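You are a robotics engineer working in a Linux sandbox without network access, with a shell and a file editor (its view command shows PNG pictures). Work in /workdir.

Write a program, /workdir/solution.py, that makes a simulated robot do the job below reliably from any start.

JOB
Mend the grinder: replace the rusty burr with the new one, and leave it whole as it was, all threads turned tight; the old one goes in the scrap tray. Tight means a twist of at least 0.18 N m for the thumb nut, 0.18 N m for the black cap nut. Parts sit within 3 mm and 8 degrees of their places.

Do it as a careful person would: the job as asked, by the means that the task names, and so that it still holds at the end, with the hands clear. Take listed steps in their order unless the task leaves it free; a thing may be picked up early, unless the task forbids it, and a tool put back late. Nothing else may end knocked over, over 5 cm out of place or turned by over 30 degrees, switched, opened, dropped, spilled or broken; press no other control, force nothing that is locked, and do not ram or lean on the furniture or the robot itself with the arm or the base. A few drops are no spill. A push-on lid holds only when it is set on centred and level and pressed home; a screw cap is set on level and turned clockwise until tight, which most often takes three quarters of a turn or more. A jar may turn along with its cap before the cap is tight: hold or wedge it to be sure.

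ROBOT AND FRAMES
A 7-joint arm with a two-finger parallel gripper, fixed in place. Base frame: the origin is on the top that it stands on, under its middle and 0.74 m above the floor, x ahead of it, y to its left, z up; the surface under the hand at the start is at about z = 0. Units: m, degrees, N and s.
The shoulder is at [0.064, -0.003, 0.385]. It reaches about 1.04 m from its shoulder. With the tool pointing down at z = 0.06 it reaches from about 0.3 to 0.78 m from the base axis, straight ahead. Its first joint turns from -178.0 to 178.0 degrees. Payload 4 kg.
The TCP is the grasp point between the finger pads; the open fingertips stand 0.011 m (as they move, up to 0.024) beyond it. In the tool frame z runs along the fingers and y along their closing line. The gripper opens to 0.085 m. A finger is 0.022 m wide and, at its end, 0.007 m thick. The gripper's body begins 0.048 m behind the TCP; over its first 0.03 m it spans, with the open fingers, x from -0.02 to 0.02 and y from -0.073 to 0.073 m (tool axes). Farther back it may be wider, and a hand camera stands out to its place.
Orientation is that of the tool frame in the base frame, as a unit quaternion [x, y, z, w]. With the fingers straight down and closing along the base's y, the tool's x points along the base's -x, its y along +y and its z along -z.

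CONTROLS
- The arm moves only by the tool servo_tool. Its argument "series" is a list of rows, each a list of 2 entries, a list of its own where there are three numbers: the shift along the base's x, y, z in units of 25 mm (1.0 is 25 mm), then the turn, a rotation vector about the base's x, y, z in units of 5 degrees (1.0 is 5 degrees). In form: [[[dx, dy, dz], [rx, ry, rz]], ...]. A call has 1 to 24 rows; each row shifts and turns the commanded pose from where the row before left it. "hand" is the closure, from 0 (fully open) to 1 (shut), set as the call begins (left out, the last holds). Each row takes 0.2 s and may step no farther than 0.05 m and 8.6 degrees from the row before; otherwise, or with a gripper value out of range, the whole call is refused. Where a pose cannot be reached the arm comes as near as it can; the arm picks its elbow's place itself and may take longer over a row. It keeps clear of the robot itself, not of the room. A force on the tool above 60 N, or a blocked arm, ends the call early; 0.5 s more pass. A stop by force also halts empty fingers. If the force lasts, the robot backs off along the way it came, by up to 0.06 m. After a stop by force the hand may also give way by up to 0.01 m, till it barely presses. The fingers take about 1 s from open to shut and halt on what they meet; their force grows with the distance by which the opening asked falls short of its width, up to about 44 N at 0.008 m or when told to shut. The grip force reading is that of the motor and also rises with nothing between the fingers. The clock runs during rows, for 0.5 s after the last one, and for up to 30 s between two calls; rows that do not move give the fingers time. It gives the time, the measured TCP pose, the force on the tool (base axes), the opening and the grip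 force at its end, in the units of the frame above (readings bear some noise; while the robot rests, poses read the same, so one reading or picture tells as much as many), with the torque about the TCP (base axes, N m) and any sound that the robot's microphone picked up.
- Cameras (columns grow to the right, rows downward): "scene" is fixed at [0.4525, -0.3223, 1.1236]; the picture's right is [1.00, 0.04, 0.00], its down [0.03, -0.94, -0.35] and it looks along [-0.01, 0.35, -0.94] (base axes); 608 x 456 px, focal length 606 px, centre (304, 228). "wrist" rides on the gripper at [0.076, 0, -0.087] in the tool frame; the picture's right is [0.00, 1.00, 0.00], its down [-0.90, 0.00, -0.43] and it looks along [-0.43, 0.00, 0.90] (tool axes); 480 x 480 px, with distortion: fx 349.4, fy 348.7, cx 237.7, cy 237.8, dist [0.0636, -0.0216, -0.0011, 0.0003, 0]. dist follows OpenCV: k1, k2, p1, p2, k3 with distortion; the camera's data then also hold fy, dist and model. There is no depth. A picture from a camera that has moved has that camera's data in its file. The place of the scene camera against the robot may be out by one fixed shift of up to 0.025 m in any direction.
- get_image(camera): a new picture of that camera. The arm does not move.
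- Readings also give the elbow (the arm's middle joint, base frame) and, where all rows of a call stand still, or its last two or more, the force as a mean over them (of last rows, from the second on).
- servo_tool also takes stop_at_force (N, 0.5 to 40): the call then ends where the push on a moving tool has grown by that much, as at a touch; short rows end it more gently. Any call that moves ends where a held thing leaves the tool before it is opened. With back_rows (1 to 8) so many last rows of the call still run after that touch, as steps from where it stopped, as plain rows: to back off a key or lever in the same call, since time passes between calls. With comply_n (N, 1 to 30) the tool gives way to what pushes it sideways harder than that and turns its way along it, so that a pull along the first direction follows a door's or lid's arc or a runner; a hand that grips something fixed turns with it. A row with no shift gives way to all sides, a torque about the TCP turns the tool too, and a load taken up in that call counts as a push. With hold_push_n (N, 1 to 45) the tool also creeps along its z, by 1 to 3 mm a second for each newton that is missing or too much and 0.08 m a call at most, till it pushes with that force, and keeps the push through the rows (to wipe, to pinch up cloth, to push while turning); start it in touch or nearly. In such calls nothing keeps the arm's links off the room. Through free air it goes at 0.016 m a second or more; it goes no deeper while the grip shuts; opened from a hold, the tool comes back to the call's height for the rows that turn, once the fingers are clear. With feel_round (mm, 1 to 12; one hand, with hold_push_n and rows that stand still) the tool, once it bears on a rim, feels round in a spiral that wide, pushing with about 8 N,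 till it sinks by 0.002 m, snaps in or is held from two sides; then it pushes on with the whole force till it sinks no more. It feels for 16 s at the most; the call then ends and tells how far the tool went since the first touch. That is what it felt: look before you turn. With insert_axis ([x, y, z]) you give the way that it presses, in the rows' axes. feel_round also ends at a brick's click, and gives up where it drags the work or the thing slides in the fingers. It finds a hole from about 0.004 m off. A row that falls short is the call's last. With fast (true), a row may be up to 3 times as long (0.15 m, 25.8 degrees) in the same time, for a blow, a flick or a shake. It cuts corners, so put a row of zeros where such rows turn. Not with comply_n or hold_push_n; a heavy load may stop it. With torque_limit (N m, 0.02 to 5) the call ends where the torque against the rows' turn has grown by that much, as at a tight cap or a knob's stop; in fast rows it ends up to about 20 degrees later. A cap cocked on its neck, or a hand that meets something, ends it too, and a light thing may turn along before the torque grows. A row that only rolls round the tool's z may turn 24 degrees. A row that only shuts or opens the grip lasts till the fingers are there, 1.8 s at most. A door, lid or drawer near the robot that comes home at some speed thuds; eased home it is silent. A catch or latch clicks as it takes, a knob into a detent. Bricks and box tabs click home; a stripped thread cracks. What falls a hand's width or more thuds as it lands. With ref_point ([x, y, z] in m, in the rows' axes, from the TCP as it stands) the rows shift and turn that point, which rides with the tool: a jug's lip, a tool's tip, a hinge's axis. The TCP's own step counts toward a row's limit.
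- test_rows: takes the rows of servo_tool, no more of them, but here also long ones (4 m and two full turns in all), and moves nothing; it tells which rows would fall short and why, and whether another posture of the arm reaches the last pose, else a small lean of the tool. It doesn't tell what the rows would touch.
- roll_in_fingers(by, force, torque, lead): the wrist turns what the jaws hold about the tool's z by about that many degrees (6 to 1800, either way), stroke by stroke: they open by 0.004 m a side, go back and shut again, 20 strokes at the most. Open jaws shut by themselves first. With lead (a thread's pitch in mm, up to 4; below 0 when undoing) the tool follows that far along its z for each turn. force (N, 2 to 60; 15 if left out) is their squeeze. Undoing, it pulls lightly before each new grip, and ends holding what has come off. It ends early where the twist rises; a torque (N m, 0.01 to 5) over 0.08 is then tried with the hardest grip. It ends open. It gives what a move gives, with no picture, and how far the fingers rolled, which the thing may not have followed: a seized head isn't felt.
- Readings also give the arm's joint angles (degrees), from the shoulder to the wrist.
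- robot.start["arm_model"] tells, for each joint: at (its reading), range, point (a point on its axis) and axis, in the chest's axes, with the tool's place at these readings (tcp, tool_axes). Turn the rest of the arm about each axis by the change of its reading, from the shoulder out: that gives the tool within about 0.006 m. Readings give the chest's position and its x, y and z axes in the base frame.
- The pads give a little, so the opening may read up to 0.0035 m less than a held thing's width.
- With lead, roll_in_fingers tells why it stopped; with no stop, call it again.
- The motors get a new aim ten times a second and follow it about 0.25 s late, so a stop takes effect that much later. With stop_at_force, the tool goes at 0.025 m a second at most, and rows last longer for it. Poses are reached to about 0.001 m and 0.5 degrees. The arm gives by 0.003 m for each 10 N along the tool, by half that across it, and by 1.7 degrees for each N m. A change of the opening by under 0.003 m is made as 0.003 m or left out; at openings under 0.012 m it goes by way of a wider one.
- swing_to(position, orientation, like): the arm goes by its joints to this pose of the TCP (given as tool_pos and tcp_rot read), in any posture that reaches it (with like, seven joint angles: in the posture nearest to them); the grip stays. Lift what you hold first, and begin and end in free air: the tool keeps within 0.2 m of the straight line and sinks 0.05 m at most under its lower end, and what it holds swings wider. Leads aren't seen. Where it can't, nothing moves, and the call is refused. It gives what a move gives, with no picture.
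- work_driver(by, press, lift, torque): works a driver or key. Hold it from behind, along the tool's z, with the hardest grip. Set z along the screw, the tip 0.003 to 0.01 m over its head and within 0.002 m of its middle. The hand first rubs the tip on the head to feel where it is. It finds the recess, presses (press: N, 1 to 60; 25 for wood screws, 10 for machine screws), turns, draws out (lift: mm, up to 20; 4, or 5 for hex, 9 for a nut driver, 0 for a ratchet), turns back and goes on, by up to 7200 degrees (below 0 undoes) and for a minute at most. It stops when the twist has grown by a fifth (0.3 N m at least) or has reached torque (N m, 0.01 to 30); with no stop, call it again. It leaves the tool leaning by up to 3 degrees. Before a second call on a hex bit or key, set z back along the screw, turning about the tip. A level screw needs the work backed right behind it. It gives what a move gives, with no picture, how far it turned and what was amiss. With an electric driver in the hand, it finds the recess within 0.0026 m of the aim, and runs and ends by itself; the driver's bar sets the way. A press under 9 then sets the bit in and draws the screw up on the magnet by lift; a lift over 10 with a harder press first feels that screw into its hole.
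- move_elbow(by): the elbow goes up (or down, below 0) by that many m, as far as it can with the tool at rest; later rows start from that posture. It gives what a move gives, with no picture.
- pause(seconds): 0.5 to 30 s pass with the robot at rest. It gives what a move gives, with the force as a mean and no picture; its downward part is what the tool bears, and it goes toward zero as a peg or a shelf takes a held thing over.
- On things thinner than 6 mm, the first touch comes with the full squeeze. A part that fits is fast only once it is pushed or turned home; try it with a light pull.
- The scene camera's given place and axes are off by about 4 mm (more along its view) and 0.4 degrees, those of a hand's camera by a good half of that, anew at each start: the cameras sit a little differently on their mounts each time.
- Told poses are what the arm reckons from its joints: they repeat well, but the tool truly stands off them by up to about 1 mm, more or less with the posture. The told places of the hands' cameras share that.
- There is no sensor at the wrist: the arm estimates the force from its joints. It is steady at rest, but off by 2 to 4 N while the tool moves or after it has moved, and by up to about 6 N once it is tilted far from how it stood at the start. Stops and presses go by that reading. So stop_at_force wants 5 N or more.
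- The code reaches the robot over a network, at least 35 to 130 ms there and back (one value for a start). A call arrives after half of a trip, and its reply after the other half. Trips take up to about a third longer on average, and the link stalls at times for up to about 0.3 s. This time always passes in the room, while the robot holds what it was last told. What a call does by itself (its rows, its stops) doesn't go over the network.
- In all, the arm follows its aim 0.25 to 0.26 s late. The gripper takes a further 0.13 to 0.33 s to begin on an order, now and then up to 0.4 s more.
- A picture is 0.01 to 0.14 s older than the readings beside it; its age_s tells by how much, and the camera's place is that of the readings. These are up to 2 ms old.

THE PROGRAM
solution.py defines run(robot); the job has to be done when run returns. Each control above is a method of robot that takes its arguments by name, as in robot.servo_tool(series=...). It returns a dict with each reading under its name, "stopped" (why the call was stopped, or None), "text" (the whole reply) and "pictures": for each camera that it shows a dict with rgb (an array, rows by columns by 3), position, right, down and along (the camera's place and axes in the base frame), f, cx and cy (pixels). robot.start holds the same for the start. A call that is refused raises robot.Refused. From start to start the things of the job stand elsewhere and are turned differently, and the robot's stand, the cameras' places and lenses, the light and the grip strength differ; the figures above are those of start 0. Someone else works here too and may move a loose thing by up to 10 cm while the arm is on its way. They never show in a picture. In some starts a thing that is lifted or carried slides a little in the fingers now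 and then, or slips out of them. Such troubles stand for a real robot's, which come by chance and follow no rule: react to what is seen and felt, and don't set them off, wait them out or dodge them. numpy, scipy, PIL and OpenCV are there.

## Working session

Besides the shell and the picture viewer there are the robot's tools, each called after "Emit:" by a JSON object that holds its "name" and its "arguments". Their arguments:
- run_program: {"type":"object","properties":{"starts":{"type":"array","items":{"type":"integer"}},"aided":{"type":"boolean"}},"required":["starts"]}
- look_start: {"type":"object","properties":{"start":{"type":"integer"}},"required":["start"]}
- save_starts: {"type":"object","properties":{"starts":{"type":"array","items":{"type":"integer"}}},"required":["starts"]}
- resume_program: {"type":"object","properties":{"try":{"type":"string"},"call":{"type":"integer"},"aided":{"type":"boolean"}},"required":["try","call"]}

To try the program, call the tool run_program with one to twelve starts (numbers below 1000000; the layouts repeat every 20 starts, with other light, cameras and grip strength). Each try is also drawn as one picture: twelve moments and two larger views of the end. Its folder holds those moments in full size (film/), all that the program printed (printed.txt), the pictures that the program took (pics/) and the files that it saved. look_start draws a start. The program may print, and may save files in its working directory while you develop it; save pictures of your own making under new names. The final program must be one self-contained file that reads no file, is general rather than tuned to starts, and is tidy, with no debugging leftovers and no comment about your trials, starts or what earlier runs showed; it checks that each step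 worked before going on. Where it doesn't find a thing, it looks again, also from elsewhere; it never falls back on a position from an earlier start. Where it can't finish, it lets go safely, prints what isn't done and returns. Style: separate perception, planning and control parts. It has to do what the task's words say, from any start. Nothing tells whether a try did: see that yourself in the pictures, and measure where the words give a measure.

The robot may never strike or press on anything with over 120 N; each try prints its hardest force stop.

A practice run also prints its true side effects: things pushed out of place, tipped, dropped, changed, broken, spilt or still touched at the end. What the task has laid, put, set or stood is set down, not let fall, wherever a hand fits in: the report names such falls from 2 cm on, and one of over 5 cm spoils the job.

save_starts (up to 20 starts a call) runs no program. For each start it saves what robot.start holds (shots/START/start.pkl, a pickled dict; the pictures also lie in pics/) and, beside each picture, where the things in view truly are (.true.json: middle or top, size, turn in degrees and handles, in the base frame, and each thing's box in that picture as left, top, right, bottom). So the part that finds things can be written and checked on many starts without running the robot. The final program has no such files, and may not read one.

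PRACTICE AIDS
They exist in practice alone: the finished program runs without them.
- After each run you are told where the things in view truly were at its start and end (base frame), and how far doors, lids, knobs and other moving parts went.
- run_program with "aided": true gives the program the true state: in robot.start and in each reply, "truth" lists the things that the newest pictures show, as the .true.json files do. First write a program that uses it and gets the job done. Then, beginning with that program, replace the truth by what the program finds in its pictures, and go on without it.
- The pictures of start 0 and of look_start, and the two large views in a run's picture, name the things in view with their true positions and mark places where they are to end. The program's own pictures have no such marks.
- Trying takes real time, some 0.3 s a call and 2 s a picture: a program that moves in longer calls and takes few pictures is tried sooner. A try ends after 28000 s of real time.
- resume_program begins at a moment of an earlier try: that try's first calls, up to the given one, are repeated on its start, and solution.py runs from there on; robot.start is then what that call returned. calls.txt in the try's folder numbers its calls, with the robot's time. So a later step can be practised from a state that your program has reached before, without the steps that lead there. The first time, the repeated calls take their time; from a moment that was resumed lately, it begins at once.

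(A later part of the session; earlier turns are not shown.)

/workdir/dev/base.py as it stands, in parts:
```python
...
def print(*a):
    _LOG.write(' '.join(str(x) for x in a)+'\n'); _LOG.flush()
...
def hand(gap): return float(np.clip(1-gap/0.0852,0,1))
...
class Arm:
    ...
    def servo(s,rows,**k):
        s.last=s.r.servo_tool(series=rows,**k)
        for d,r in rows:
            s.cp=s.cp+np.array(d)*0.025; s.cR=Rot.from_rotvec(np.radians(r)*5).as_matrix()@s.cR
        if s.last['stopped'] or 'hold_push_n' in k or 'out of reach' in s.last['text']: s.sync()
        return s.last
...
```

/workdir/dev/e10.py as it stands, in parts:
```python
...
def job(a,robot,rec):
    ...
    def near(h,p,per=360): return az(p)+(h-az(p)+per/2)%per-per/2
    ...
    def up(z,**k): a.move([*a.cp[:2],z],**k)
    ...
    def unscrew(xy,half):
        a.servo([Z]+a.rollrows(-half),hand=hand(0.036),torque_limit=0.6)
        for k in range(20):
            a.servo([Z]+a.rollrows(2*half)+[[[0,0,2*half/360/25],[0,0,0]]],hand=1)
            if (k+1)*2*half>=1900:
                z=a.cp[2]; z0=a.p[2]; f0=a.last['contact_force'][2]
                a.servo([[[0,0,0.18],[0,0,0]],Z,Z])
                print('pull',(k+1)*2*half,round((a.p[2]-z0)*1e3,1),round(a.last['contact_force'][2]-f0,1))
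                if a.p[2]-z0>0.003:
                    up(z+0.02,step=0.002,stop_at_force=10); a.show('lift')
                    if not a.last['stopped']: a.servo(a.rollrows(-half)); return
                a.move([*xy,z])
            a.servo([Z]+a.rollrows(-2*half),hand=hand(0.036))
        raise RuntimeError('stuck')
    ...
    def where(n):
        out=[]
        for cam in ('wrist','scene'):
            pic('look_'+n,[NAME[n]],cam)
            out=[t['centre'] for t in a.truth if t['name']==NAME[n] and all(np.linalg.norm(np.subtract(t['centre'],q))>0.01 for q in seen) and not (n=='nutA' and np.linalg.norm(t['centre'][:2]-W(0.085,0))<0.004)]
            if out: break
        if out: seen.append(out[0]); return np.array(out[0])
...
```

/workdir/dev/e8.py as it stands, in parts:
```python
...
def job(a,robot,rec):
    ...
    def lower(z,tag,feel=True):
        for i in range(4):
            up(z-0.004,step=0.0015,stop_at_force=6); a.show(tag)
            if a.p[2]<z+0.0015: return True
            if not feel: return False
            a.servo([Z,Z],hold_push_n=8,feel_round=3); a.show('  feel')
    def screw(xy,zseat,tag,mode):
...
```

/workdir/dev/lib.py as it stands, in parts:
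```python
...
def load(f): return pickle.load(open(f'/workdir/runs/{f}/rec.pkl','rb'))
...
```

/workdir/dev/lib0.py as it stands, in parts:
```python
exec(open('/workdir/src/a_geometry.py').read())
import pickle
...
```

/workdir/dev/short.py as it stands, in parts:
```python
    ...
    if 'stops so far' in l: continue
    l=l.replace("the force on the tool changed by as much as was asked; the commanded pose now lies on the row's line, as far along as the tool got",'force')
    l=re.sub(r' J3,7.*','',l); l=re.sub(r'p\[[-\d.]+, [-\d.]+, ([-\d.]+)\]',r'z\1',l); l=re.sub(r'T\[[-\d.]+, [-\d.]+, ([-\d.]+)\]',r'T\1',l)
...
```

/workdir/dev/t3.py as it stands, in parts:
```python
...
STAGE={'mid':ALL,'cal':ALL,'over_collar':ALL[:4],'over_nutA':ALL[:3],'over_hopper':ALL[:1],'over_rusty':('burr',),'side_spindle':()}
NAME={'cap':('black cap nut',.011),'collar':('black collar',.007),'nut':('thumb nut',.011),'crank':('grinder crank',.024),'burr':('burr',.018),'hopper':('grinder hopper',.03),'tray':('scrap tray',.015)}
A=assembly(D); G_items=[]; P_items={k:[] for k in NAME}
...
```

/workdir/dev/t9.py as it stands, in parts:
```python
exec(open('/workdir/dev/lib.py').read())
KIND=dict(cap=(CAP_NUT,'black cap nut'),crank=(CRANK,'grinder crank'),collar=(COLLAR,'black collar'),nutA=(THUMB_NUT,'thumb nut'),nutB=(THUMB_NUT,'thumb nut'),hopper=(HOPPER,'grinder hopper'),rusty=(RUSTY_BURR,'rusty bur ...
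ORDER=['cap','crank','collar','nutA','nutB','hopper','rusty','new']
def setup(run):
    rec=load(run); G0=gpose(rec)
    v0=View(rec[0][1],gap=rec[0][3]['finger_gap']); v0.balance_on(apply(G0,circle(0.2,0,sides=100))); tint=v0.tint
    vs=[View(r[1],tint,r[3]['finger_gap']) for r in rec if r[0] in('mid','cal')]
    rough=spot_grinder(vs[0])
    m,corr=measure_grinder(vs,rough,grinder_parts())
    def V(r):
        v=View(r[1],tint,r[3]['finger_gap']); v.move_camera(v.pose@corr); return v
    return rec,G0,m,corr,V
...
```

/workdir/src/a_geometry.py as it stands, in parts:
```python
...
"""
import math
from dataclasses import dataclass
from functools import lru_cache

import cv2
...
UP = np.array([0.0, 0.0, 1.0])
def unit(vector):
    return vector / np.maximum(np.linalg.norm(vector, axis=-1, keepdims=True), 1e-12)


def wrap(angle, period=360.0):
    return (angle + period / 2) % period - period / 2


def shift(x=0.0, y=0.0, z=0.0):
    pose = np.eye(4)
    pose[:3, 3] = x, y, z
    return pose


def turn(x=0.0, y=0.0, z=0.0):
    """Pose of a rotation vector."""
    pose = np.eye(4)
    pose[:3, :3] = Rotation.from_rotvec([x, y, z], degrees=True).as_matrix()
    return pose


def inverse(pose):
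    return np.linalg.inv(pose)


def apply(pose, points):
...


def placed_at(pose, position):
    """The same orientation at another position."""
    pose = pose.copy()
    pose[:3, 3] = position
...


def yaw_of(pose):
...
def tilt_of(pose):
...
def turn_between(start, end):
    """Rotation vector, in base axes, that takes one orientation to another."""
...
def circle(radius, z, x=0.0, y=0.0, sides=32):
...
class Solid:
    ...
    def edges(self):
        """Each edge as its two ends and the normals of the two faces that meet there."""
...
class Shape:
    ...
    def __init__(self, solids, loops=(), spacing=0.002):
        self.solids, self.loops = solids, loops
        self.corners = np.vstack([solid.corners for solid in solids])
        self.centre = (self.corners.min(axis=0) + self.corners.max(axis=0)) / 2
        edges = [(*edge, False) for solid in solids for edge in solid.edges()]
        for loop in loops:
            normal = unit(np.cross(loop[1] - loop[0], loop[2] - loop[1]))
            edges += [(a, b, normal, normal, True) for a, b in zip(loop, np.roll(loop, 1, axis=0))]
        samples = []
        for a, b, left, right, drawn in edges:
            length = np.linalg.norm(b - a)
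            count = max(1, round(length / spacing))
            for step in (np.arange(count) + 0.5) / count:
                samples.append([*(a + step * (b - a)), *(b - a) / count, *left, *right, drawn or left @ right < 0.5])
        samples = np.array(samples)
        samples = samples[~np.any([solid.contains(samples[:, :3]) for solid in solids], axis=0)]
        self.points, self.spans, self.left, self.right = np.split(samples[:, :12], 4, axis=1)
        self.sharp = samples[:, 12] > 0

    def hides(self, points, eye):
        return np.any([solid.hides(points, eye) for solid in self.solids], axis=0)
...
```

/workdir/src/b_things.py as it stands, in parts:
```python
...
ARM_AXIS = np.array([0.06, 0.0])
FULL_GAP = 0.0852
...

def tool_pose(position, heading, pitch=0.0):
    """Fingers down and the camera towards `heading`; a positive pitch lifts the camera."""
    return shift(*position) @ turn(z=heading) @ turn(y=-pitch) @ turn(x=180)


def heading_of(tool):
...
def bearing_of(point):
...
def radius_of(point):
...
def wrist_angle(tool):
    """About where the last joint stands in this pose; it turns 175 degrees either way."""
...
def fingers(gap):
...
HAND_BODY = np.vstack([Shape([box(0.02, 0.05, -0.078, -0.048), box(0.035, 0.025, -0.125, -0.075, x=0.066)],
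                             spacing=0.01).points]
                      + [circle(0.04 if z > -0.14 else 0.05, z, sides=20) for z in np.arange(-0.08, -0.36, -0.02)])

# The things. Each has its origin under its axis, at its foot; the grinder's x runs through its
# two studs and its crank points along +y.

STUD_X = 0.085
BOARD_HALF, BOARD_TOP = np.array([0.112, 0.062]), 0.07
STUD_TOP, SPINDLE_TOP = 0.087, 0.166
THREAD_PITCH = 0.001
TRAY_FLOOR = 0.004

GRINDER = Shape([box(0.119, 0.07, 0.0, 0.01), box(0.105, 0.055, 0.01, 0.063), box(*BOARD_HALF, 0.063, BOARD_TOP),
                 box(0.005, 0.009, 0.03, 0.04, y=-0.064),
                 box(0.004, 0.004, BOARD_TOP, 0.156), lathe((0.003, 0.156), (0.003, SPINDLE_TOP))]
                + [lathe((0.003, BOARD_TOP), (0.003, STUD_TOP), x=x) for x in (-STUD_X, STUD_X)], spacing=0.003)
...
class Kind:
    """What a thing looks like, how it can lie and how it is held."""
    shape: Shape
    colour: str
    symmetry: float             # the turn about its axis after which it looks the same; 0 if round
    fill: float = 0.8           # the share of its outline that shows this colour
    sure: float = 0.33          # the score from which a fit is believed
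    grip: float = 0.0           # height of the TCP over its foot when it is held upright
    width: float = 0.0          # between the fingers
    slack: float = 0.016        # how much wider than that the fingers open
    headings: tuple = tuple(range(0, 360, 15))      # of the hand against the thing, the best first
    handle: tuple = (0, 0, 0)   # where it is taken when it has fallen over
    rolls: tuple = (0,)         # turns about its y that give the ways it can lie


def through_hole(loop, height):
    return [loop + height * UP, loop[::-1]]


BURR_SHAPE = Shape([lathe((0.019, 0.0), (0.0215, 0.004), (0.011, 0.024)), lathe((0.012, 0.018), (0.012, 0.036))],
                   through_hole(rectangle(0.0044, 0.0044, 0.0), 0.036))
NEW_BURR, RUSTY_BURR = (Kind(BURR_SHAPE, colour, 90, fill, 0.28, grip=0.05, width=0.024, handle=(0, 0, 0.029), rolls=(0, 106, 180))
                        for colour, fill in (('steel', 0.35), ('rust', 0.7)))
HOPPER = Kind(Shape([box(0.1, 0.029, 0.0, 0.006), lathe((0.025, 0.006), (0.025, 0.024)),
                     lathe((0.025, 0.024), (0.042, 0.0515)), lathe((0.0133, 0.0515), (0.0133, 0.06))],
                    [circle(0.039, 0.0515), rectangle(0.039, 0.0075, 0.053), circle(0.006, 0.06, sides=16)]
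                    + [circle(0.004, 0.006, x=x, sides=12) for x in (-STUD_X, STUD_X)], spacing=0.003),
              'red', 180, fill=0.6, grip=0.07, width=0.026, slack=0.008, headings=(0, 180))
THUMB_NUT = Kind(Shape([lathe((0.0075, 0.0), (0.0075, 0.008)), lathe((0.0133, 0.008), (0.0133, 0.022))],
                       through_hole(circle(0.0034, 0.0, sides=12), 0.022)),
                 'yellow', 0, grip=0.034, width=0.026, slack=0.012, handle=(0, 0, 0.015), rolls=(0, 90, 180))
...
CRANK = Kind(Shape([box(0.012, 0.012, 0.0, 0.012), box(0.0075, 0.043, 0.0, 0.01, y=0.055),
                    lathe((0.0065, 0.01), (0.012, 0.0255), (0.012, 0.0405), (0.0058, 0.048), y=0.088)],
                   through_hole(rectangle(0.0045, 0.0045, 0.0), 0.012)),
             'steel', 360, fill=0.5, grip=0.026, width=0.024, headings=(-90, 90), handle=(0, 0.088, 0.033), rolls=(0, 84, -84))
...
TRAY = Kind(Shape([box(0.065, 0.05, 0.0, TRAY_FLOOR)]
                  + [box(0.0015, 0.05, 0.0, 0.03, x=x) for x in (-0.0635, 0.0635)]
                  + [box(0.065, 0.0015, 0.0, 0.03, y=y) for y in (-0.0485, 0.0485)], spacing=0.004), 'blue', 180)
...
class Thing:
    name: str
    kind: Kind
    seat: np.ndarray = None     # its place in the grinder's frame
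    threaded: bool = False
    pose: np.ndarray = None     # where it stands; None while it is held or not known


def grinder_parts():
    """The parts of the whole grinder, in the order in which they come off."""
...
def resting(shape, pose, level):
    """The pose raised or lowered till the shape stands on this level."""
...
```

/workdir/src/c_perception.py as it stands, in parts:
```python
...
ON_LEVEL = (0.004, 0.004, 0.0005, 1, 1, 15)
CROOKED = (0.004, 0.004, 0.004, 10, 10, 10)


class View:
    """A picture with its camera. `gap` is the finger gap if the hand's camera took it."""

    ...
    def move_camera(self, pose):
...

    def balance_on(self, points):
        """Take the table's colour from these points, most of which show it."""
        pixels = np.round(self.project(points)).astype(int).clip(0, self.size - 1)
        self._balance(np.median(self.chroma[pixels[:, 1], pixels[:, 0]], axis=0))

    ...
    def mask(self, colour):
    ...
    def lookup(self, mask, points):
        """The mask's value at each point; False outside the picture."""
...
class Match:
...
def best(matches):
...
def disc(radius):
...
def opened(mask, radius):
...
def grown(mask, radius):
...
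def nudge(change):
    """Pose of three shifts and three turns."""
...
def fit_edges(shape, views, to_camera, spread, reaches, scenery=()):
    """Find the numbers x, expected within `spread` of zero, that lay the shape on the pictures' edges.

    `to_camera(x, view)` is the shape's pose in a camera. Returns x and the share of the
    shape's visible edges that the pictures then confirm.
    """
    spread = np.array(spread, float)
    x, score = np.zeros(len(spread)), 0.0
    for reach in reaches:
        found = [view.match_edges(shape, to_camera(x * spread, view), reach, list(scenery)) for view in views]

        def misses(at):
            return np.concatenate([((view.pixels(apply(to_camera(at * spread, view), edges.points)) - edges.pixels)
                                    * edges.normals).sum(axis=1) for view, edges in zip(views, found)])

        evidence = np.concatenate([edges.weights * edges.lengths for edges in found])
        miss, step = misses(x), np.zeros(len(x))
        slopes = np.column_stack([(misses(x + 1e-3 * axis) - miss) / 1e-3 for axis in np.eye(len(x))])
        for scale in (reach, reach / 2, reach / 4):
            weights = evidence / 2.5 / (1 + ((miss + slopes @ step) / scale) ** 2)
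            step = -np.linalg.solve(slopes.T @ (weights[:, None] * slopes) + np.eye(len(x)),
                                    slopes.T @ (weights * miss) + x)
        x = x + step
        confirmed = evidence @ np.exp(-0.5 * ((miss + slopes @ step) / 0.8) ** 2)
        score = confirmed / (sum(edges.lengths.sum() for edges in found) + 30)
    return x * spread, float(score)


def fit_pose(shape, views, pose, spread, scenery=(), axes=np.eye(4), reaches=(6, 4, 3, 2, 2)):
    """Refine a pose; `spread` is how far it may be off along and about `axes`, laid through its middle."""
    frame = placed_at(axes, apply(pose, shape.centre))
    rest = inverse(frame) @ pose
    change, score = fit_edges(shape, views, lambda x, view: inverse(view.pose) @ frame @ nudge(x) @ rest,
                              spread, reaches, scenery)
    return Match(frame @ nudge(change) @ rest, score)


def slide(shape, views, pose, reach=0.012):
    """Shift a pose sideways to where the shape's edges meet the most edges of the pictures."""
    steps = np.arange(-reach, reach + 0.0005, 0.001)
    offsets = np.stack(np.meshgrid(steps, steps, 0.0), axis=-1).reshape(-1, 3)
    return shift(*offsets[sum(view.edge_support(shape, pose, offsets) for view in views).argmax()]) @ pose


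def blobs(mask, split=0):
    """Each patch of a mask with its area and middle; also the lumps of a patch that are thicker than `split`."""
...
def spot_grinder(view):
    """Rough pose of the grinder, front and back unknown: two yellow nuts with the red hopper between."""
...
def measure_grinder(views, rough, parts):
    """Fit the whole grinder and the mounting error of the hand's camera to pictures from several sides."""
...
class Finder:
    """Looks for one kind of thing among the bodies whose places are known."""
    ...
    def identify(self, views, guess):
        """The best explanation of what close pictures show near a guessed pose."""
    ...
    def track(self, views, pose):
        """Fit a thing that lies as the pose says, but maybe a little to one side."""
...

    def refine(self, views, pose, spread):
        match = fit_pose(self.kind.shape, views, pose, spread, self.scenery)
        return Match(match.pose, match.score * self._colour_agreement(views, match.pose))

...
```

```bash
cd /workdir && cat > src/d_planning.py <<'E'


# ======================================================================================
# Planning
# ======================================================================================

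MAP_REACH, FINE_CELL, COARSE_CELL = 0.9, 0.002, 0.006
UNSEEN_SLOPE, UNSEEN_HEIGHT = 2.5, 0.3
SHOULDER, WRIST_LENGTH, WRIST_RANGE = np.array([*ARM_AXIS, 0.385]), 0.31, (0.25, 0.725)
PITCHES = (-38, -30, -15, 0, 15, 30, 45, 52, 60, 68)


def cells(points, cell):
    """Rows and columns of a map that is centred on the arm."""
    index = np.floor((points[:, :2] - ARM_AXIS + MAP_REACH) / cell).astype(int)
    return tuple(index.clip(0, round(2 * MAP_REACH / cell) - 1).T)


class Table:
    """The places that pictures have shown to be bare table, or where a known thing has stood."""

    def __init__(self):
        steps = (np.arange(round(2 * MAP_REACH / COARSE_CELL)) + 0.5) * COARSE_CELL - MAP_REACH
        x, y = np.meshgrid(steps + ARM_AXIS[0], steps + ARM_AXIS[1], indexing='ij')
        self.points = np.dstack([x, y, np.zeros_like(x)])
        self.seen = np.zeros(x.shape, bool)

    def add_view(self, view):
        self.seen |= view.lookup(opened(view.mask('table'), 2), self.points.reshape(-1, 3)).reshape(self.seen.shape)

    def add_body(self, shape, pose):
        foot = np.zeros(self.seen.shape, bool)
        foot[cells(apply(pose, shape.bulk), COARSE_CELL)] = True
        self.seen |= ndimage.binary_fill_holes(grown(foot, 3))

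    def top(self):
        return max(blobs(~opened(~self.seen, 2)), key=lambda blob: blob[1])[0]


class Terrain:
    """A height map of the known bodies. Where the table has not been seen, it rises steeply."""

    def __init__(self, table, bodies):
        self.table, top = table, table.top()
        size = (round(2 * MAP_REACH / FINE_CELL),) * 2
        heights = np.zeros(size, np.float32)
        solids = [apply(pose, solid.corners) for shape, pose in bodies for solid in shape.solids]
        for corners in sorted(solids, key=lambda corners: corners[:, 2].max()):
            outline = cv2.convexHull(np.column_stack(cells(corners, FINE_CELL)[::-1]).astype(np.int32))
            cv2.fillConvexPoly(heights, outline, float(corners[:, 2].max()))
        self.to_edge = ndimage.distance_transform_edt(top) * COARSE_CELL
        self.to_body = ndimage.distance_transform_edt(cv2.resize(heights, top.shape) <= 0) * COARSE_CELL
        unseen = np.minimum(ndimage.distance_transform_edt(~top) * COARSE_CELL * UNSEEN_SLOPE, UNSEEN_HEIGHT)
        heights = np.maximum(heights, cv2.resize(unseen.astype(np.float32), size))
        self.heights = {margin: cv2.dilate(heights, disc(round(margin / FINE_CELL))) for margin in (0.0, 0.006, 0.014)}

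    def headroom(self, points, margin):
        """How far the points stay above everything that is within `margin` of them, seen from above."""
        return float((points[:, 2] - self.heights[margin][cells(points, FINE_CELL)]).min())


def within_reach(tool):
    stretch = np.linalg.norm(apply(tool, [0, 0, -WRIST_LENGTH]) - SHOULDER)
    return WRIST_RANGE[0] < stretch < WRIST_RANGE[1] and abs(wrist_angle(tool)) < 160


def viewpoint(point, height, wrist):
    """The hand above a point, or as near to it as the arm comes."""
    farthest = math.sqrt(0.71 ** 2 - (height + WRIST_LENGTH - SHOULDER[2]) ** 2)
    place = ARM_AXIS + unit(point[:2] - ARM_AXIS) * np.clip(radius_of(point), 0.3, farthest)
    return tool_pose([*place, height], bearing_of(place) + wrist)


def route(terrain, start, goal, points, clearance, floor):
    """Poses from above `start` to above `goal`, round the arm's base and over what is in the way.

    The points, given in the tool's frame, keep `clearance` from all bodies and `floor` from the table.
    """
    ends = np.array([[bearing_of(tool[:3, 3]), radius_of(tool[:3, 3]), wrist_angle(tool)] for tool in (start, goal)])
    leans = [turn(z=-heading_of(tool)) @ placed_at(tool, 0) for tool in (start, goal)]
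    leaning = turn_between(*leans)
    swept, stretched, rolled = ends[1] - ends[0]
    length = math.hypot(math.radians(swept) * ends[:, 1].max(), stretched)
    count = math.ceil(max(length / 0.02, abs(goal[2, 3] - start[2, 3]) / 0.03,
                          (abs(swept + rolled) + np.linalg.norm(leaning)) / 8, 1))
    shares, poses, lowest = np.linspace(0, 1, count + 1), [], []
    for share in shares:
        bearing, radius, wrist = ends[0] + share * (ends[1] - ends[0])
        poses.append(shift(*ARM_AXIS) @ turn(z=bearing) @ shift(radius) @ turn(z=wrist)
                     @ turn(*share * leaning) @ leans[0])
        swept_points = apply(poses[-1], points)
        lowest.append(max(clearance - terrain.headroom(swept_points, 0.014), floor - swept_points[:, 2].min()))
    rows = np.arange(count + 1)
    lowest = (np.array(lowest) - 0.03 * np.abs(rows - rows[:, None])).max(axis=1)
    direct = np.interp(shares, (0, 1), (max(start[2, 3], lowest[0]), max(goal[2, 3], lowest[-1])))
    return [shift(z=height) @ pose for height, pose in zip(np.maximum(lowest, direct), poses)]


def levelled(pose, about):
    """The pose turned about a point of its own frame, by the least that makes its z vertical."""
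    axis = np.cross(pose[:3, 2], UP)
    pivot = shift(*apply(pose, about))
    return pivot @ turn(*unit(axis) * tilt_of(pose)) @ inverse(pivot) @ pose


@dataclass
class Grasp:
    tool: np.ndarray
    gap: float
    square: bool        # along the thing's axis, as it has to be held for fitting it
    next_pitch: float   # of the hand when it sets the thing down again
    cost: float


def square_grasps(thing, grinder):
    kind = thing.kind
    for rank, heading in enumerate(kind.headings):
        tool = tool_pose([0, 0, kind.grip], heading)
        if kind.symmetry < 360:
            yield Grasp(thing.pose @ tool, kind.width + kind.slack, True, 0, 0.0)
        elif within_reach(grinder @ thing.seat @ tool):
            yield Grasp(thing.pose @ tool, kind.width + kind.slack, True, 0, 0.5 * rank)


def slanted_grasps(thing):
    """Grasps with the fingertips from which a pitch of the hand stands the thing up, or helps towards that."""
    kind, axis = thing.kind, thing.pose[:3, 2]
    foot = apply(thing.pose, kind.shape.corners)[:, 2].min()
    if abs(axis[2]) > 0.9:
        ways = [(heading, kind.handle, kind.width, 0) for heading in range(0, 360, 15)]
    else:
        towards = math.degrees(math.atan2(axis[1], axis[0]))
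        middle, length = (*kind.handle[:2], kind.shape.centre[2]), 2 * kind.shape.centre[2]
        ways = [(towards + side, kind.handle, kind.width, 0) for side in (0, 180)]
        ways += [(towards + side, middle, length, None) for side in (-90, 90)]
    for heading, handle, width, across in ways:
        lean = math.degrees(math.atan2(axis @ turn(z=heading)[:3, 0], axis[2]))
        outcomes = [(0, 3)]
        if across is not None:
            outcomes += [(lean, 1)] + [(lean - math.copysign(90, lean), 2)] * (abs(lean) > 135)
        for pitch in PITCHES:
            tool = tool_pose(apply(thing.pose, handle), heading, pitch) @ shift(z=-0.018)
            tool = shift(z=max(0.0, foot + 0.002 - apply(tool, fingers(width).corners)[:, 2].min())) @ tool
            for change, cost in outcomes:
                if PITCHES[0] - 4 <= pitch + change <= PITCHES[-1] + 4:
                    steepest = max(abs(angle - 12) for angle in (pitch, pitch + change))
                    yield Grasp(tool, width + 0.016, False, float(np.clip(pitch + change, PITCHES[0], PITCHES[-1])),
                                cost + steepest / 200)


def grasps(thing, grinder, terrain, heading):
    """The grasps that leave the open hand clear, the best first. `heading` is the hand's present one."""
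    found = list(square_grasps(thing, grinder)) if tilt_of(thing.pose) < 40 else []
    if len(thing.kind.rolls) > 1:
        found += slanted_grasps(thing)
    ranked = []
    for grasp in found:
        points = apply(grasp.tool, hand_points(grasp.gap))
        if within_reach(grasp.tool) and terrain.headroom(points, 0.0) > -0.002:
            grasp.cost += 0.4 * (terrain.headroom(points, 0.006) < -0.002)
            grasp.cost += (abs(wrist_angle(grasp.tool)) + abs(wrap(heading_of(grasp.tool) - heading))) / 1500
            ranked.append(grasp)
    return sorted(ranked, key=lambda grasp: grasp.cost)


def stance(held, pitch):
    """The hand's orientation, heading along x, for setting down what it holds."""
    thing = tool_pose([0, 0, 0], 0, pitch) @ held
    return (levelled(thing, [0, 0, 0]) if tilt_of(thing) < 30 else thing) @ inverse(held)


def standing_at(shape, held, orientation, place, level):
    """The hand's pose with that orientation in which the thing held rests over a place."""
    thing = orientation @ held
    thing = shift(*(place[:2] - apply(thing, shape.centre)[:2])) @ thing
    return resting(shape, thing, level) @ inverse(held)


def parking_places(terrain, scene, shape, held, grasp, near):
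    """Poses of the hand for setting a thing down on free table, close by and away from the edges."""
    places = terrain.table.points[::3, ::3].reshape(-1, 3)
    to_edge, to_body = (room[cells(places, COARSE_CELL)] for room in (terrain.to_edge, terrain.to_body))
    radius = radius_of(places)
    cost = (np.linalg.norm(places[:, :2] - near[:2], axis=1) + 3 * np.maximum(0, 0.11 - to_edge)
            + 2 * np.maximum(0, np.abs(radius - 0.5) - 0.12)
            + 0.15 * ~scene.lookup(opened(scene.mask('table'), 10), places))
    usable = (np.minimum(to_edge, to_body) > 0.03) & (np.abs(radius - 0.5) < 0.2)
    orientation, points = stance(held, grasp.next_pitch), hand_points(grasp.gap)
    for room in (0.035, 0.015):
        for place in places[usable][np.argsort(cost[usable])]:
            for wrist in sorted(range(-120, 121, 15), key=abs):
                tool = standing_at(shape, held, turn(z=bearing_of(place) + wrist) @ orientation, place, 0.0)
                outline = cells(apply(tool @ held, shape.bulk), COARSE_CELL)
                if (min(terrain.to_edge[outline].min(), terrain.to_body[outline].min()) > room and within_reach(tool)
                        and terrain.headroom(apply(tool, points), 0.014) > -0.004):
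                    yield tool
                    break


def tray_places(terrain, tray, shape, held, grasp):
    """Poses of the hand for setting a thing down in the tray; it leans only where it has to."""
    options = itertools.product((0, 10, -10, 20, -20, 30, 45), np.linspace(-0.03, 0.03, 5),
                                np.linspace(-0.016, 0.016, 3), (0, -45, 45))
    for lean, x, y, wrist in sorted(options, key=lambda option: abs(option[0]) / 200 + math.hypot(*option[1:3])):
        place = apply(tray, [x, y, 0])
        orientation = turn(z=bearing_of(place)) @ turn(y=-lean) @ turn(z=wrist) @ stance(held, grasp.next_pitch)
        tool = standing_at(shape, held, orientation, place, TRAY_FLOOR)
        if within_reach(shift(z=0.05) @ tool) and within_reach(tool):
            if terrain.headroom(apply(tool, hand_points(grasp.gap)), 0.0) > 0:
                yield tool


def seated_poses(part, grinder, held):
    """Poses of the hand with the part in its seat, the best first. A nut starts with the wrist wound back."""
    wanted = STROKE / 2 - 10 if part.threaded else 0
    tools = [grinder @ part.seat @ turn(z=yaw) @ inverse(held) for yaw in np.arange(0, 360, part.kind.symmetry or 10)]
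    return sorted(filter(within_reach, tools), key=lambda tool: abs(wrist_angle(tool) - wanted))
E
cat > src/e_control.py <<'E'


# ======================================================================================
# Control
# ======================================================================================

class Trouble(Exception):
    """A step went wrong and may be tried again."""


class Stuck(Exception):
    """The job cannot be finished."""


class Arm:
    """Motions of the hand. `aim` is the commanded pose, in the frame that the hand's camera reports."""

    def __init__(self, robot):
        self.robot, self.reading = robot, robot.start
        self.offset = np.zeros(3)
        self.aim = self.measured()
        self.loaded = False

    @property
    def gap(self):
        return self.reading['finger_gap']

    @property
    def height(self):
        return self.measured()[2, 3]

    def measured(self):
        rotation = Rotation.from_quat(self.reading['tcp_rot']).as_rotvec(degrees=True)
        return shift(*(self.reading['tool_pos'] + self.offset)) @ turn(*rotation)

    def settle_on(self, tool):
        """Take over the pose that came with a picture; it is steadier than the readings."""
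        self.offset += 0.3 * (tool[:3, 3] - self.measured()[:3, 3])
        self.aim = tool

    def _rows(self, poses):
        return [[((end - start)[:3, 3] / 0.025).round(5).tolist(), (turn_between(start, end) / 5).round(5).tolist()]
                for start, end in zip([self.aim] + poses, poses)]

    def follow(self, poses, gap=None, **options):
        """Go through the poses, one a row. False if something stopped the arm early."""
        if gap is not None:
            options['hand'] = float(np.clip(1 - gap / FULL_GAP, 0, 1))
            self.loaded = self.loaded and gap == 0
        for first in range(0, len(poses), 24):
            batch = poses[first:first + 24]
            self.reading = self.robot.servo_tool(series=self._rows(batch), **options)
            stopped = bool(self.reading['stopped']) or 'out of reach' in self.reading['text']
            self.aim = self.measured() if stopped or 'hold_push_n' in options else batch[-1]
            if self.loaded and (self.gap < 0.006 or 'left the tool' in str(self.reading['stopped'])):
                self.loaded = False
                raise Trouble('it slipped out of the fingers')
            if stopped:
                return False
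        return True

    def move(self, goal, step=0.02, force=None):
        """Go straight to a pose; with `force`, only as far as a touch. False if it stopped early."""
        start = self.aim
        way, turning = (goal - start)[:3, 3], turn_between(start, goal)
        count = math.ceil(max(np.linalg.norm(way) / step, np.linalg.norm(turning) / 6, 1))

        def along(share):
            return placed_at(turn(*share * turning) @ start, start[:3, 3] + share * way)

        poses = [along(share) for share in np.linspace(0, 1, count + 1)[1:]]
        if self.follow(poses + [goal], **({'stop_at_force': force} if force else {})):
            return True
        if "row's line" in str(self.reading['stopped']):
            self.aim = along((self.aim - start)[:3, 3] @ way / max(way @ way, 1e-9))
        return False

    def rise(self, by, **options):
        return self.move(shift(z=by) @ self.aim, **options)

    def grip(self):
        self.follow([self.aim], gap=0)

    def open(self, gap):
        self.follow([self.aim], gap=gap)

    @staticmethod
    def rolling(start, angle):
        """Poses that roll the hand about its own axis, anticlockwise as seen from above."""
        return [start @ turn(z=-part) for part in np.linspace(0, angle, math.ceil(abs(angle) / 23) + 1)[1:]]

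    def reaches(self, poses):
        picked = poses[:-1:len(poses) // 12 + 1] + poses[-1:]
        return 'fall short' not in self.robot.test_rows(series=self._rows(picked))['text']

    def swing_to(self, tool):
        """Go there in the plain posture, with the elbow up."""
        like = [bearing_of(tool[:3, 3]), 20, 0, 90, 0, 70, wrist_angle(tool)]
        try:
            self.reading = self.robot.swing_to(position=tool[:3, 3].tolist(), like=like,
                                               orientation=Rotation.from_matrix(tool[:3, :3]).as_quat().tolist())
        except self.robot.Refused:
            return False
        self.aim = self.measured()
        return True


class Workshop:
    """What is known of the place, and the moves and looks that keep it up to date."""

    def __init__(self, robot):
        self.robot, self.arm = robot, Arm(robot)
        self.parts = grinder_parts()
        self.new_burr, self.tray = Thing('new burr', NEW_BURR, shift(z=BOARD_TOP)), Thing('scrap tray', TRAY)
        self.grinder = None
        self.table = Table()
        self.wrist_tint = self.scene_tint = None
        self.wrist_error, self.scene_error = np.eye(4), np.eye(4)
        self.load = self.held = self.grasp = None       # the thing in the hand, its pose there and how it was taken

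    def bodies(self, without=None):
        return [(GRINDER, self.grinder)] + [(thing.kind.shape, thing.pose)
                                            for thing in self.parts + [self.new_burr, self.tray]
                                            if thing is not without and thing.pose is not None]

    def terrain(self, without=None):
        return Terrain(self.table, self.bodies(without))

    def finder(self, thing):
        return Finder(thing.kind, self.grinder, self.bodies(thing))

    def look(self):
        view = View(self.robot.get_image(camera='wrist')['pictures']['wrist'], self.wrist_tint, self.arm.gap)
        self.arm.settle_on(view.tool)
        view.move_camera(view.pose @ self.wrist_error)
        return view

    def overlook(self):
        view = View(self.robot.get_image(camera='scene')['pictures']['scene'], self.scene_tint)
        view.move_camera(self.scene_error @ view.pose)
        self.table.add_view(view)
        return view

    def look_from(self, point, height, wrist):
        self.travel(viewpoint(point, height, wrist), descend=False)
        view = self.look()
        if self.load:
            view.add_to_hand(self.load.kind.shape, self.held)
        self.table.add_view(view)
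        return view

    def route_to(self, goal, gap, terrain):
        points = np.vstack([hand_points(self.arm.gap), hand_points(gap or self.arm.gap)])
        if self.load:
            points = np.vstack([points, apply(self.held, self.load.kind.shape.bulk)])
        return route(terrain, self.arm.aim, goal, points, clearance=0.015 if self.load else 0.025, floor=0.04)

    def first_reached(self, tools, what):
        """The first of these poses that the arm can get to."""
        terrain = self.terrain()
        for number, tool in enumerate(itertools.islice(tools, 30)):
            if self.arm.reaches(self.route_to(tool, None, terrain) + [tool]):
                return number, tool
        raise Trouble(f'no way to {what}')

    def travel(self, goal, gap=None, descend=True):
        """Go to a pose over everything that is in the way; without `descend`, stay clear above it."""
        arm = self.arm
        poses = self.route_to(goal, gap, self.terrain())
        if poses[0][2, 3] > arm.aim[2, 3] + 0.001 and not arm.move(poses[0], force=20 if self.load else None):
            raise Trouble('the hand was held back as it rose')
        if not arm.follow(poses + poses[-1:], gap):
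            raise Trouble('the arm stopped on its way')
        if descend and poses[-1][2, 3] > goal[2, 3] + 0.001 and not arm.move(goal, force=10):
            raise Trouble('the hand met something on its way down')

    # Finding things

    def survey(self):
        """Measure the grinder and the errors of both cameras, map the table and find the loose things."""
        scenes, rough = self._spot_grinder()
        views = [self.look()]
        ring = apply(rough, circle(0.17, 0.0, sides=100))
        views[0].balance_on(ring[views[0].lookup(~views[0].hand_mask, ring)])
        self.wrist_tint = views[0].tint
        close = spot_grinder(views[0])
        rough = rough if close is None else close
        for wrist in (-120, 0, 120):
            self.arm.move(viewpoint(rough[:3, 3], 0.24, (wrist + wrist_angle(self.arm.aim)) / 2), step=0.04)
            self.arm.move(viewpoint(rough[:3, 3], 0.24, wrist), step=0.04)
            views.append(self.look())
        match, self.wrist_error = measure_grinder(views, rough, self.parts)
        if match.score < 0.35:
            raise Trouble('the pictures do not show a whole grinder')
        self.grinder = match.pose
        for part in self.parts:
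            part.pose = self.grinder @ part.seat
        self.table.add_body(GRINDER, self.grinder)
        for view in views:
            view.move_camera(view.pose @ self.wrist_error)
            self.table.add_view(view)
        for scene in scenes:
            scene.balance_on(ring)
            self.scene_tint, seen = scene.tint, spot_grinder(scene)
            if seen is not None:
                self.scene_error = shift(*(self.grinder - seen)[:3, 3])
        for scene in scenes:
            scene.move_camera(self.scene_error @ scene.pose)
            self.table.add_view(scene)
        views = [self.overlook()] + scenes
        for thing in (self.tray, self.new_burr):
            self.find(thing, views)

    def _spot_grinder(self):
        """Find the grinder roughly, with the arm moved about if need be, and go high above it."""
        arm, scenes = self.arm, []
        for bearing in (None, 0, 45, -45, 90, -90):
            arm.move(placed_at(arm.aim, [*arm.aim[:2, 3], 0.42]), step=0.04)
            if bearing is not None:
                arm.swing_to(viewpoint(apply(shift(*ARM_AXIS) @ turn(z=bearing), [0.5, 0, 0]), 0.42, 0))
            scenes.append(View(self.robot.get_image(camera='scene')['pictures']['scene']))
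            rough = spot_grinder(scenes[-1])
            if rough is None:
                rough = spot_grinder(self.look())
            if rough is not None and any(arm.swing_to(viewpoint(rough[:3, 3], z, 0)) for z in (0.42, 0.38, 0.34)):
                arm.move(viewpoint(rough[:3, 3], 0.32, 0), step=0.04)
                return scenes, rough
        raise Stuck('the grinder was not found')

    def find(self, thing, views=()):
        """Search for a thing: in these pictures, round the hand, then all over the table."""
        thing.pose, tried = None, []
        for views in itertools.chain([views], self._search_views()):
            finder = self.finder(thing)
            candidates = sorted((match for view in views for match in finder.candidates(view)),
                                key=lambda match: -match.score)
            fresh = 0
            for match in candidates:
                place = apply(match.pose, thing.kind.shape.centre)
                if match.score < 0.12 or fresh == 2 or radius_of(place) > MAP_REACH:
                    continue
                if all(np.linalg.norm(place - other) > 0.02 for other in tried):
                    tried.append(place)
                    fresh += 1
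                    if self._inspect(thing, match.pose):
                        return
        raise Stuck(f'the {thing.name} was not found')

    def _search_views(self):
        start = self.arm.aim[:3, 3].copy()
        yield [self.look_from(start, 0.25, float(np.clip(wrist_angle(self.arm.aim), -120, 120)))]
        yield [self.look_from(start, 0.3, wrist) for wrist in (-120, 0, 120)] + [self.overlook()]
        places = self.table.points[::30, ::30][self.table.top()[::30, ::30]]
        for place in sorted(places[radius_of(places) < 0.8], key=lambda place: np.linalg.norm(place - start)):
            yield [self.look_from(place, 0.3, 0)]

    def _inspect(self, thing, guess):
        """Look closely from two sides, and note the thing's pose if it is there."""
        shape = thing.kind.shape
        place = apply(guess, shape.centre)
        height = apply(guess, shape.corners)[:, 2].max() + 0.06 + 0.6 * np.ptp(shape.corners, axis=0).max()
        side = math.copysign(55, wrist_angle(self.arm.aim))
        views = [self.look_from(place, height, wrist) for wrist in (side, -side)]
        match = self.finder(thing).identify(views, guess)
        if match.score >= thing.kind.sure:
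            self.note(thing, match.pose)
        return thing.pose is not None

    def confirm(self, thing, view):
        """Check in one close picture that a thing is about where it should be, and note just where."""
        finder = self.finder(thing)
        if self.on_post(thing):
            match = finder.follow([view], thing.pose, ON_POST, placed_at(view.tool, thing.pose[:3, 3]))
        else:
            match = finder.track([view], thing.pose)
        thing.pose = None
        if match.score < thing.kind.sure:
            raise Trouble('it is not where it was expected')
        self.note(thing, match.pose)

    def note(self, thing, pose):
        """Record a pose, less the small tilts and heights that only come from the fit."""
        thing.pose = pose = thing.kind.plainest(pose)
        if tilt_of(pose) < 4:
            pose = levelled(pose, thing.kind.shape.centre)
        if self.on_post(thing):
            seat = self.grinder @ thing.seat
            sitting = self.seated(thing) and tilt_of(pose) < 4
            pose = placed_at(pose, [*seat[:2, 3], (seat if sitting else pose)[2, 3]])
        elif abs(apply(pose, thing.kind.shape.corners)[:, 2].min()) < 0.003:
            pose = resting(thing.kind.shape, pose, 0.0)
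            self.table.add_body(thing.kind.shape, pose)
        thing.pose = pose

    def _from_seat(self, thing):
        return inverse(self.grinder @ thing.seat) @ thing.pose

    def on_post(self, thing):
        if thing.seat is None or thing.pose is None:
            return False
        off = self._from_seat(thing)
        return np.linalg.norm(off[:2, 3]) < 0.005 and tilt_of(off) < 25 and off[2, 3] > -0.006

    def seated(self, thing):
        """Whether it sits in its place. The crank droops on the spindle till the cap nut clamps it."""
        if not self.on_post(thing):
            return False
        off, droops = self._from_seat(thing), thing.kind is CRANK
        turned = abs(wrap(yaw_of(off), thing.kind.symmetry)) if thing.kind.symmetry else 0
        return off[2, 3] < (0.007 if droops else 0.0035) and tilt_of(off) < (18 if droops else 8) and turned < 9

    def on_grinder(self, thing):
        points = apply(inverse(self.grinder) @ thing.pose, thing.kind.shape.bulk)
        return bool(((np.abs(points[:, :2]) < BOARD_HALF).all(axis=1) & (points[:, 2] > BOARD_TOP - 0.005)).any())

    def in_tray(self, thing):
        centre = apply(inverse(self.tray.pose) @ thing.pose, thing.kind.shape.centre)
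        return bool((np.abs(centre) < [0.055, 0.04, 0.032]).all())

    # Taking and setting down

    def pick(self, thing):
        """Take the thing from wherever it is; one that is on its thread is unscrewed."""
        if self.load is thing:
            return
        arm = self.arm
        if thing.pose is None:
            self.find(thing)
        grasp = self._choose_grasp(thing)
        self.travel(grasp.tool @ shift(z=-0.05), grasp.gap)
        self.confirm(thing, self.look())
        grasp = self._choose_grasp(thing)
        approach = grasp.tool @ shift(z=-0.04)
        if np.linalg.norm(turn_between(arm.aim, approach)) > 20 or abs(grasp.gap - arm.gap) > 0.004:
            self.travel(approach, grasp.gap)
        planned = thing.pose
        try:
            if not (arm.move(approach) and arm.move(grasp.tool, force=8)):
                raise Trouble('the fingers met something before they were round it')
            self.confirm(thing, self.look())
            if np.linalg.norm((thing.pose - planned)[:2, 3]) > 0.004:
                raise Trouble('it has moved')
            arm.grip()
            if arm.gap < 0.008:
                raise Trouble('the fingers closed on nothing')
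        except Trouble:
            thing.pose = None
            arm.open(grasp.gap)
            arm.move(approach, force=15)
            raise
        view = self.look()
        match = self.finder(thing).refine([view], planned, JUST_GRIPPED)
        self.held = inverse(view.tool) @ (match.pose if match.score > thing.kind.sure else planned)
        if thing.threaded and self.on_post(thing):
            self._unscrew(thing, grasp.gap)
        self.load, self.grasp, thing.pose, arm.loaded = thing, grasp, None, True

    def _choose_grasp(self, thing):
        options = grasps(thing, self.grinder, self.terrain(thing), heading_of(self.arm.aim))
        return options[self.first_reached((grasp.tool for grasp in options), 'take it')[0]]

    def check_hold(self):
        """Look at the thing in the fingers and note its pose there. Returns how far it has slid."""
        view, shape = self.look(), self.load.kind.shape
        pads = view.tool @ shift(z=0.015)
        match = self.finder(self.load).follow([view], view.tool @ self.held, IN_FINGERS, pads)
        if match.score < self.load.kind.sure:
            return math.inf
        before, self.held = self.held, inverse(view.tool) @ match.pose
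        return np.linalg.norm(apply(self.held, shape.corners) - apply(before, shape.corners), axis=1).mean()

    def park(self):
        """Set what is held down on a free place of the table, upright if the grasp allows."""
        places = parking_places(self.terrain(), self.overlook(), self.load.kind.shape, self.held, self.grasp,
                                self.arm.aim[:3, 3])
        self.set_down(self.first_reached(places, 'a free place')[1], 0.0)

    def set_down(self, tool, level):
        arm, thing = self.arm, self.load
        self.travel(shift(z=0.04) @ tool, descend=False)
        self.check_hold()
        pose = tool @ self.held
        if tilt_of(pose) < 30 and not level:
            pose = levelled(pose, thing.kind.shape.centre)
        tool = resting(thing.kind.shape, pose, level) @ inverse(self.held)
        arm.move(placed_at(tool, [*tool[:2, 3], arm.aim[2, 3]]))
        if arm.move(shift(z=0.008) @ tool, force=8) and arm.rise(-0.022, step=0.001, force=6):
            raise Trouble('it touched nothing when it was lowered')
        self.let_go(resting(thing.kind.shape, arm.aim @ self.held, level))

    def let_go(self, pose):
        """Open the fingers, draw back and see that the thing stays in that pose."""
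        arm, thing = self.arm, self.load
        self.load, thing.pose = None, pose
        arm.open(self.grasp.gap)
        arm.move(arm.aim @ shift(z=-0.05), step=0.01)
        self.confirm(thing, self.look())

    # Threads and posts

    def _unscrew(self, nut, gap):
        """Turn anticlockwise, stroke by stroke, till the nut follows a light pull."""
        arm, upright = self.arm, self.arm.aim
        rise = STROKE / 360 * THREAD_PITCH
        for stroke in range(MOST_STROKES):
            start = shift(z=stroke * rise) @ upright @ turn(z=wrist_angle(upright) + STROKE / 2)
            self._wind_to(start, gap)
            low = arm.height
            poses = [start] + arm.rolling(start, STROKE)
            if not arm.follow(poses + [shift(z=rise + PULL) @ poses[-1]] * 3, gap=0) or arm.gap < 0.008:
                break
            if arm.height - low > rise + PULL / 2:
                if arm.rise(0.008, step=0.002, force=8):
                    return
        nut.pose = None
        arm.open(gap)
        arm.rise(0.04)
        raise Trouble('it does not come off its thread')

    def _wind_to(self, start, gap):
        """With open fingers, go to the pose at which the next stroke starts."""
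        arm = self.arm
        level = placed_at(start, start[:3, 3]) @ turn(z=wrist_angle(start) - wrist_angle(arm.aim))
        arm.follow([arm.aim, level] + arm.rolling(level, wrist_angle(start) - wrist_angle(level)), gap)

    def line_up(self, part):
        """Hold the part just above its post. Returns the hand's pose with the part in its seat."""
        arm = self.arm
        post = STUD_TOP if part.kind is THUMB_NUT else SPINDLE_TOP
        above = shift(z=post + 0.005 - part.seat[2, 3])
        _, hover = self.first_reached((above @ tool for tool in seated_poses(part, self.grinder, self.held)), 'its seat')
        self.travel(hover, descend=False)
        slid = self.check_hold()
        crooked = tilt_of(tool_pose([0, 0, 0], 0) @ self.held)
        if slid > 0.003 or crooked > 8:
            self.park()
            raise Trouble('it has slid in the fingers')
        foot = apply(above @ self.grinder @ part.seat, [0, 0, 0])
        for _ in range(4):
            tool = min(seated_poses(part, self.grinder, self.held),
                       key=lambda tool: abs(wrap(heading_of(tool) - heading_of(arm.aim))))
            if crooked < 4 or part.threaded:
                tool = tool_pose([0, 0, 0], heading_of(tool))
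            hover = shift(*(foot - apply(tool @ self.held, [0, 0, 0]))) @ tool
            if np.linalg.norm((hover - arm.aim)[:3, 3] * [1, 1, 0.2]) < 0.0003:
                break
            arm.move(hover, step=0.005, force=8)
            self.look()
        return inverse(above) @ placed_at(arm.aim, [*arm.aim[:2, 3], hover[2, 3]])

    def slide_on(self, part, seated):
        """Lower the part down its post; where it catches, feel for the way on."""
        arm, above = self.arm, self.arm.aim
        for attempt in range(5):
            arm.move(placed_at(arm.aim, [*arm.aim[:2, 3], seated[2, 3] - 0.004]), step=0.0015, force=6)
            if arm.height < seated[2, 3] + 0.003:
                return
            if attempt % 2 and part.kind.symmetry:
                poses = [arm.aim @ turn(z=angle) for angle in (0, 2, 4, 6, 4, 2, 0, -2, -4, -6, -4, -2, 0)]
                arm.follow(poses, hold_push_n=6)
            else:
                arm.follow([arm.aim] * 2, hold_push_n=8, feel_round=3)
        arm.move(placed_at(arm.aim, [*arm.aim[:2, 3], above[2, 3]]), force=20)
        raise Trouble('it does not go down to its seat')

    def screw_on(self, nut, seated):
        """Start the nut on its thread and turn it clockwise till it is tight."""
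        arm, gap = self.arm, self.grasp.gap
        self._start_thread(seated)
        upright = placed_at(tool_pose([0, 0, 0], heading_of(arm.aim)),
                            [*apply(self.grinder, nut.seat[:3, 3])[:2], arm.aim[2, 3]])
        start = upright @ turn(z=wrist_angle(upright) - STROKE / 2)
        self.load, nut.pose = None, self.grinder @ nut.seat
        stops = 0
        for _ in range(MOST_STROKES):
            self._wind_to(start, gap)
            stopped = not arm.follow([start] + arm.rolling(start, -STROKE), gap=0, torque_limit=TIGHT)
            if arm.gap < 0.008:
                nut.pose = None
                raise Trouble('it has fallen off its thread')
            turned = (wrist_angle(start) - wrist_angle(arm.aim) + 20) % 360 - 20
            stops = stops + 1 if stopped and turned < 45 else int(stopped)
            if stops == 2:
                break
            start = shift(z=-min(turned / 360 * THREAD_PITCH, max(0.0, start[2, 3] - seated[2, 3]))) @ start
        nut.tight = stops > 0
        self.load = nut

    def _start_thread(self, seated):
        arm, above = self.arm, self.arm.aim
        for attempt in range(4):
            arm.move(placed_at(arm.aim, [*arm.aim[:2, 3], seated[2, 3]]), step=0.001, force=6)
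            if attempt > 1:
                arm.follow([arm.aim] * 2, hold_push_n=8, feel_round=3)
            pressed = shift(z=-0.002) @ arm.aim
            back = [pressed] + arm.rolling(pressed, STROKE / 2 - wrist_angle(pressed))
            arm.follow(back + arm.rolling(back[-1], -STROKE), torque_limit=TIGHT)
            low = placed_at(arm.aim, [*arm.aim[:2, 3], arm.height])
            arm.follow([shift(z=PULL) @ low] * 3)
            if arm.height - low[2, 3] < PULL / 2:
                arm.aim, low = arm.aim, arm.move(low)
                return
        arm.move(placed_at(arm.aim, [*arm.aim[:2, 3], above[2, 3]]), force=20)
        raise Trouble('it does not take the thread')

    def recover(self):
        """After trouble: if the load is gone, open the hand, draw back and let the thing come to rest."""
        if self.load and self.arm.gap > 0.006 and self.arm.loaded:
            return
        self.load = None
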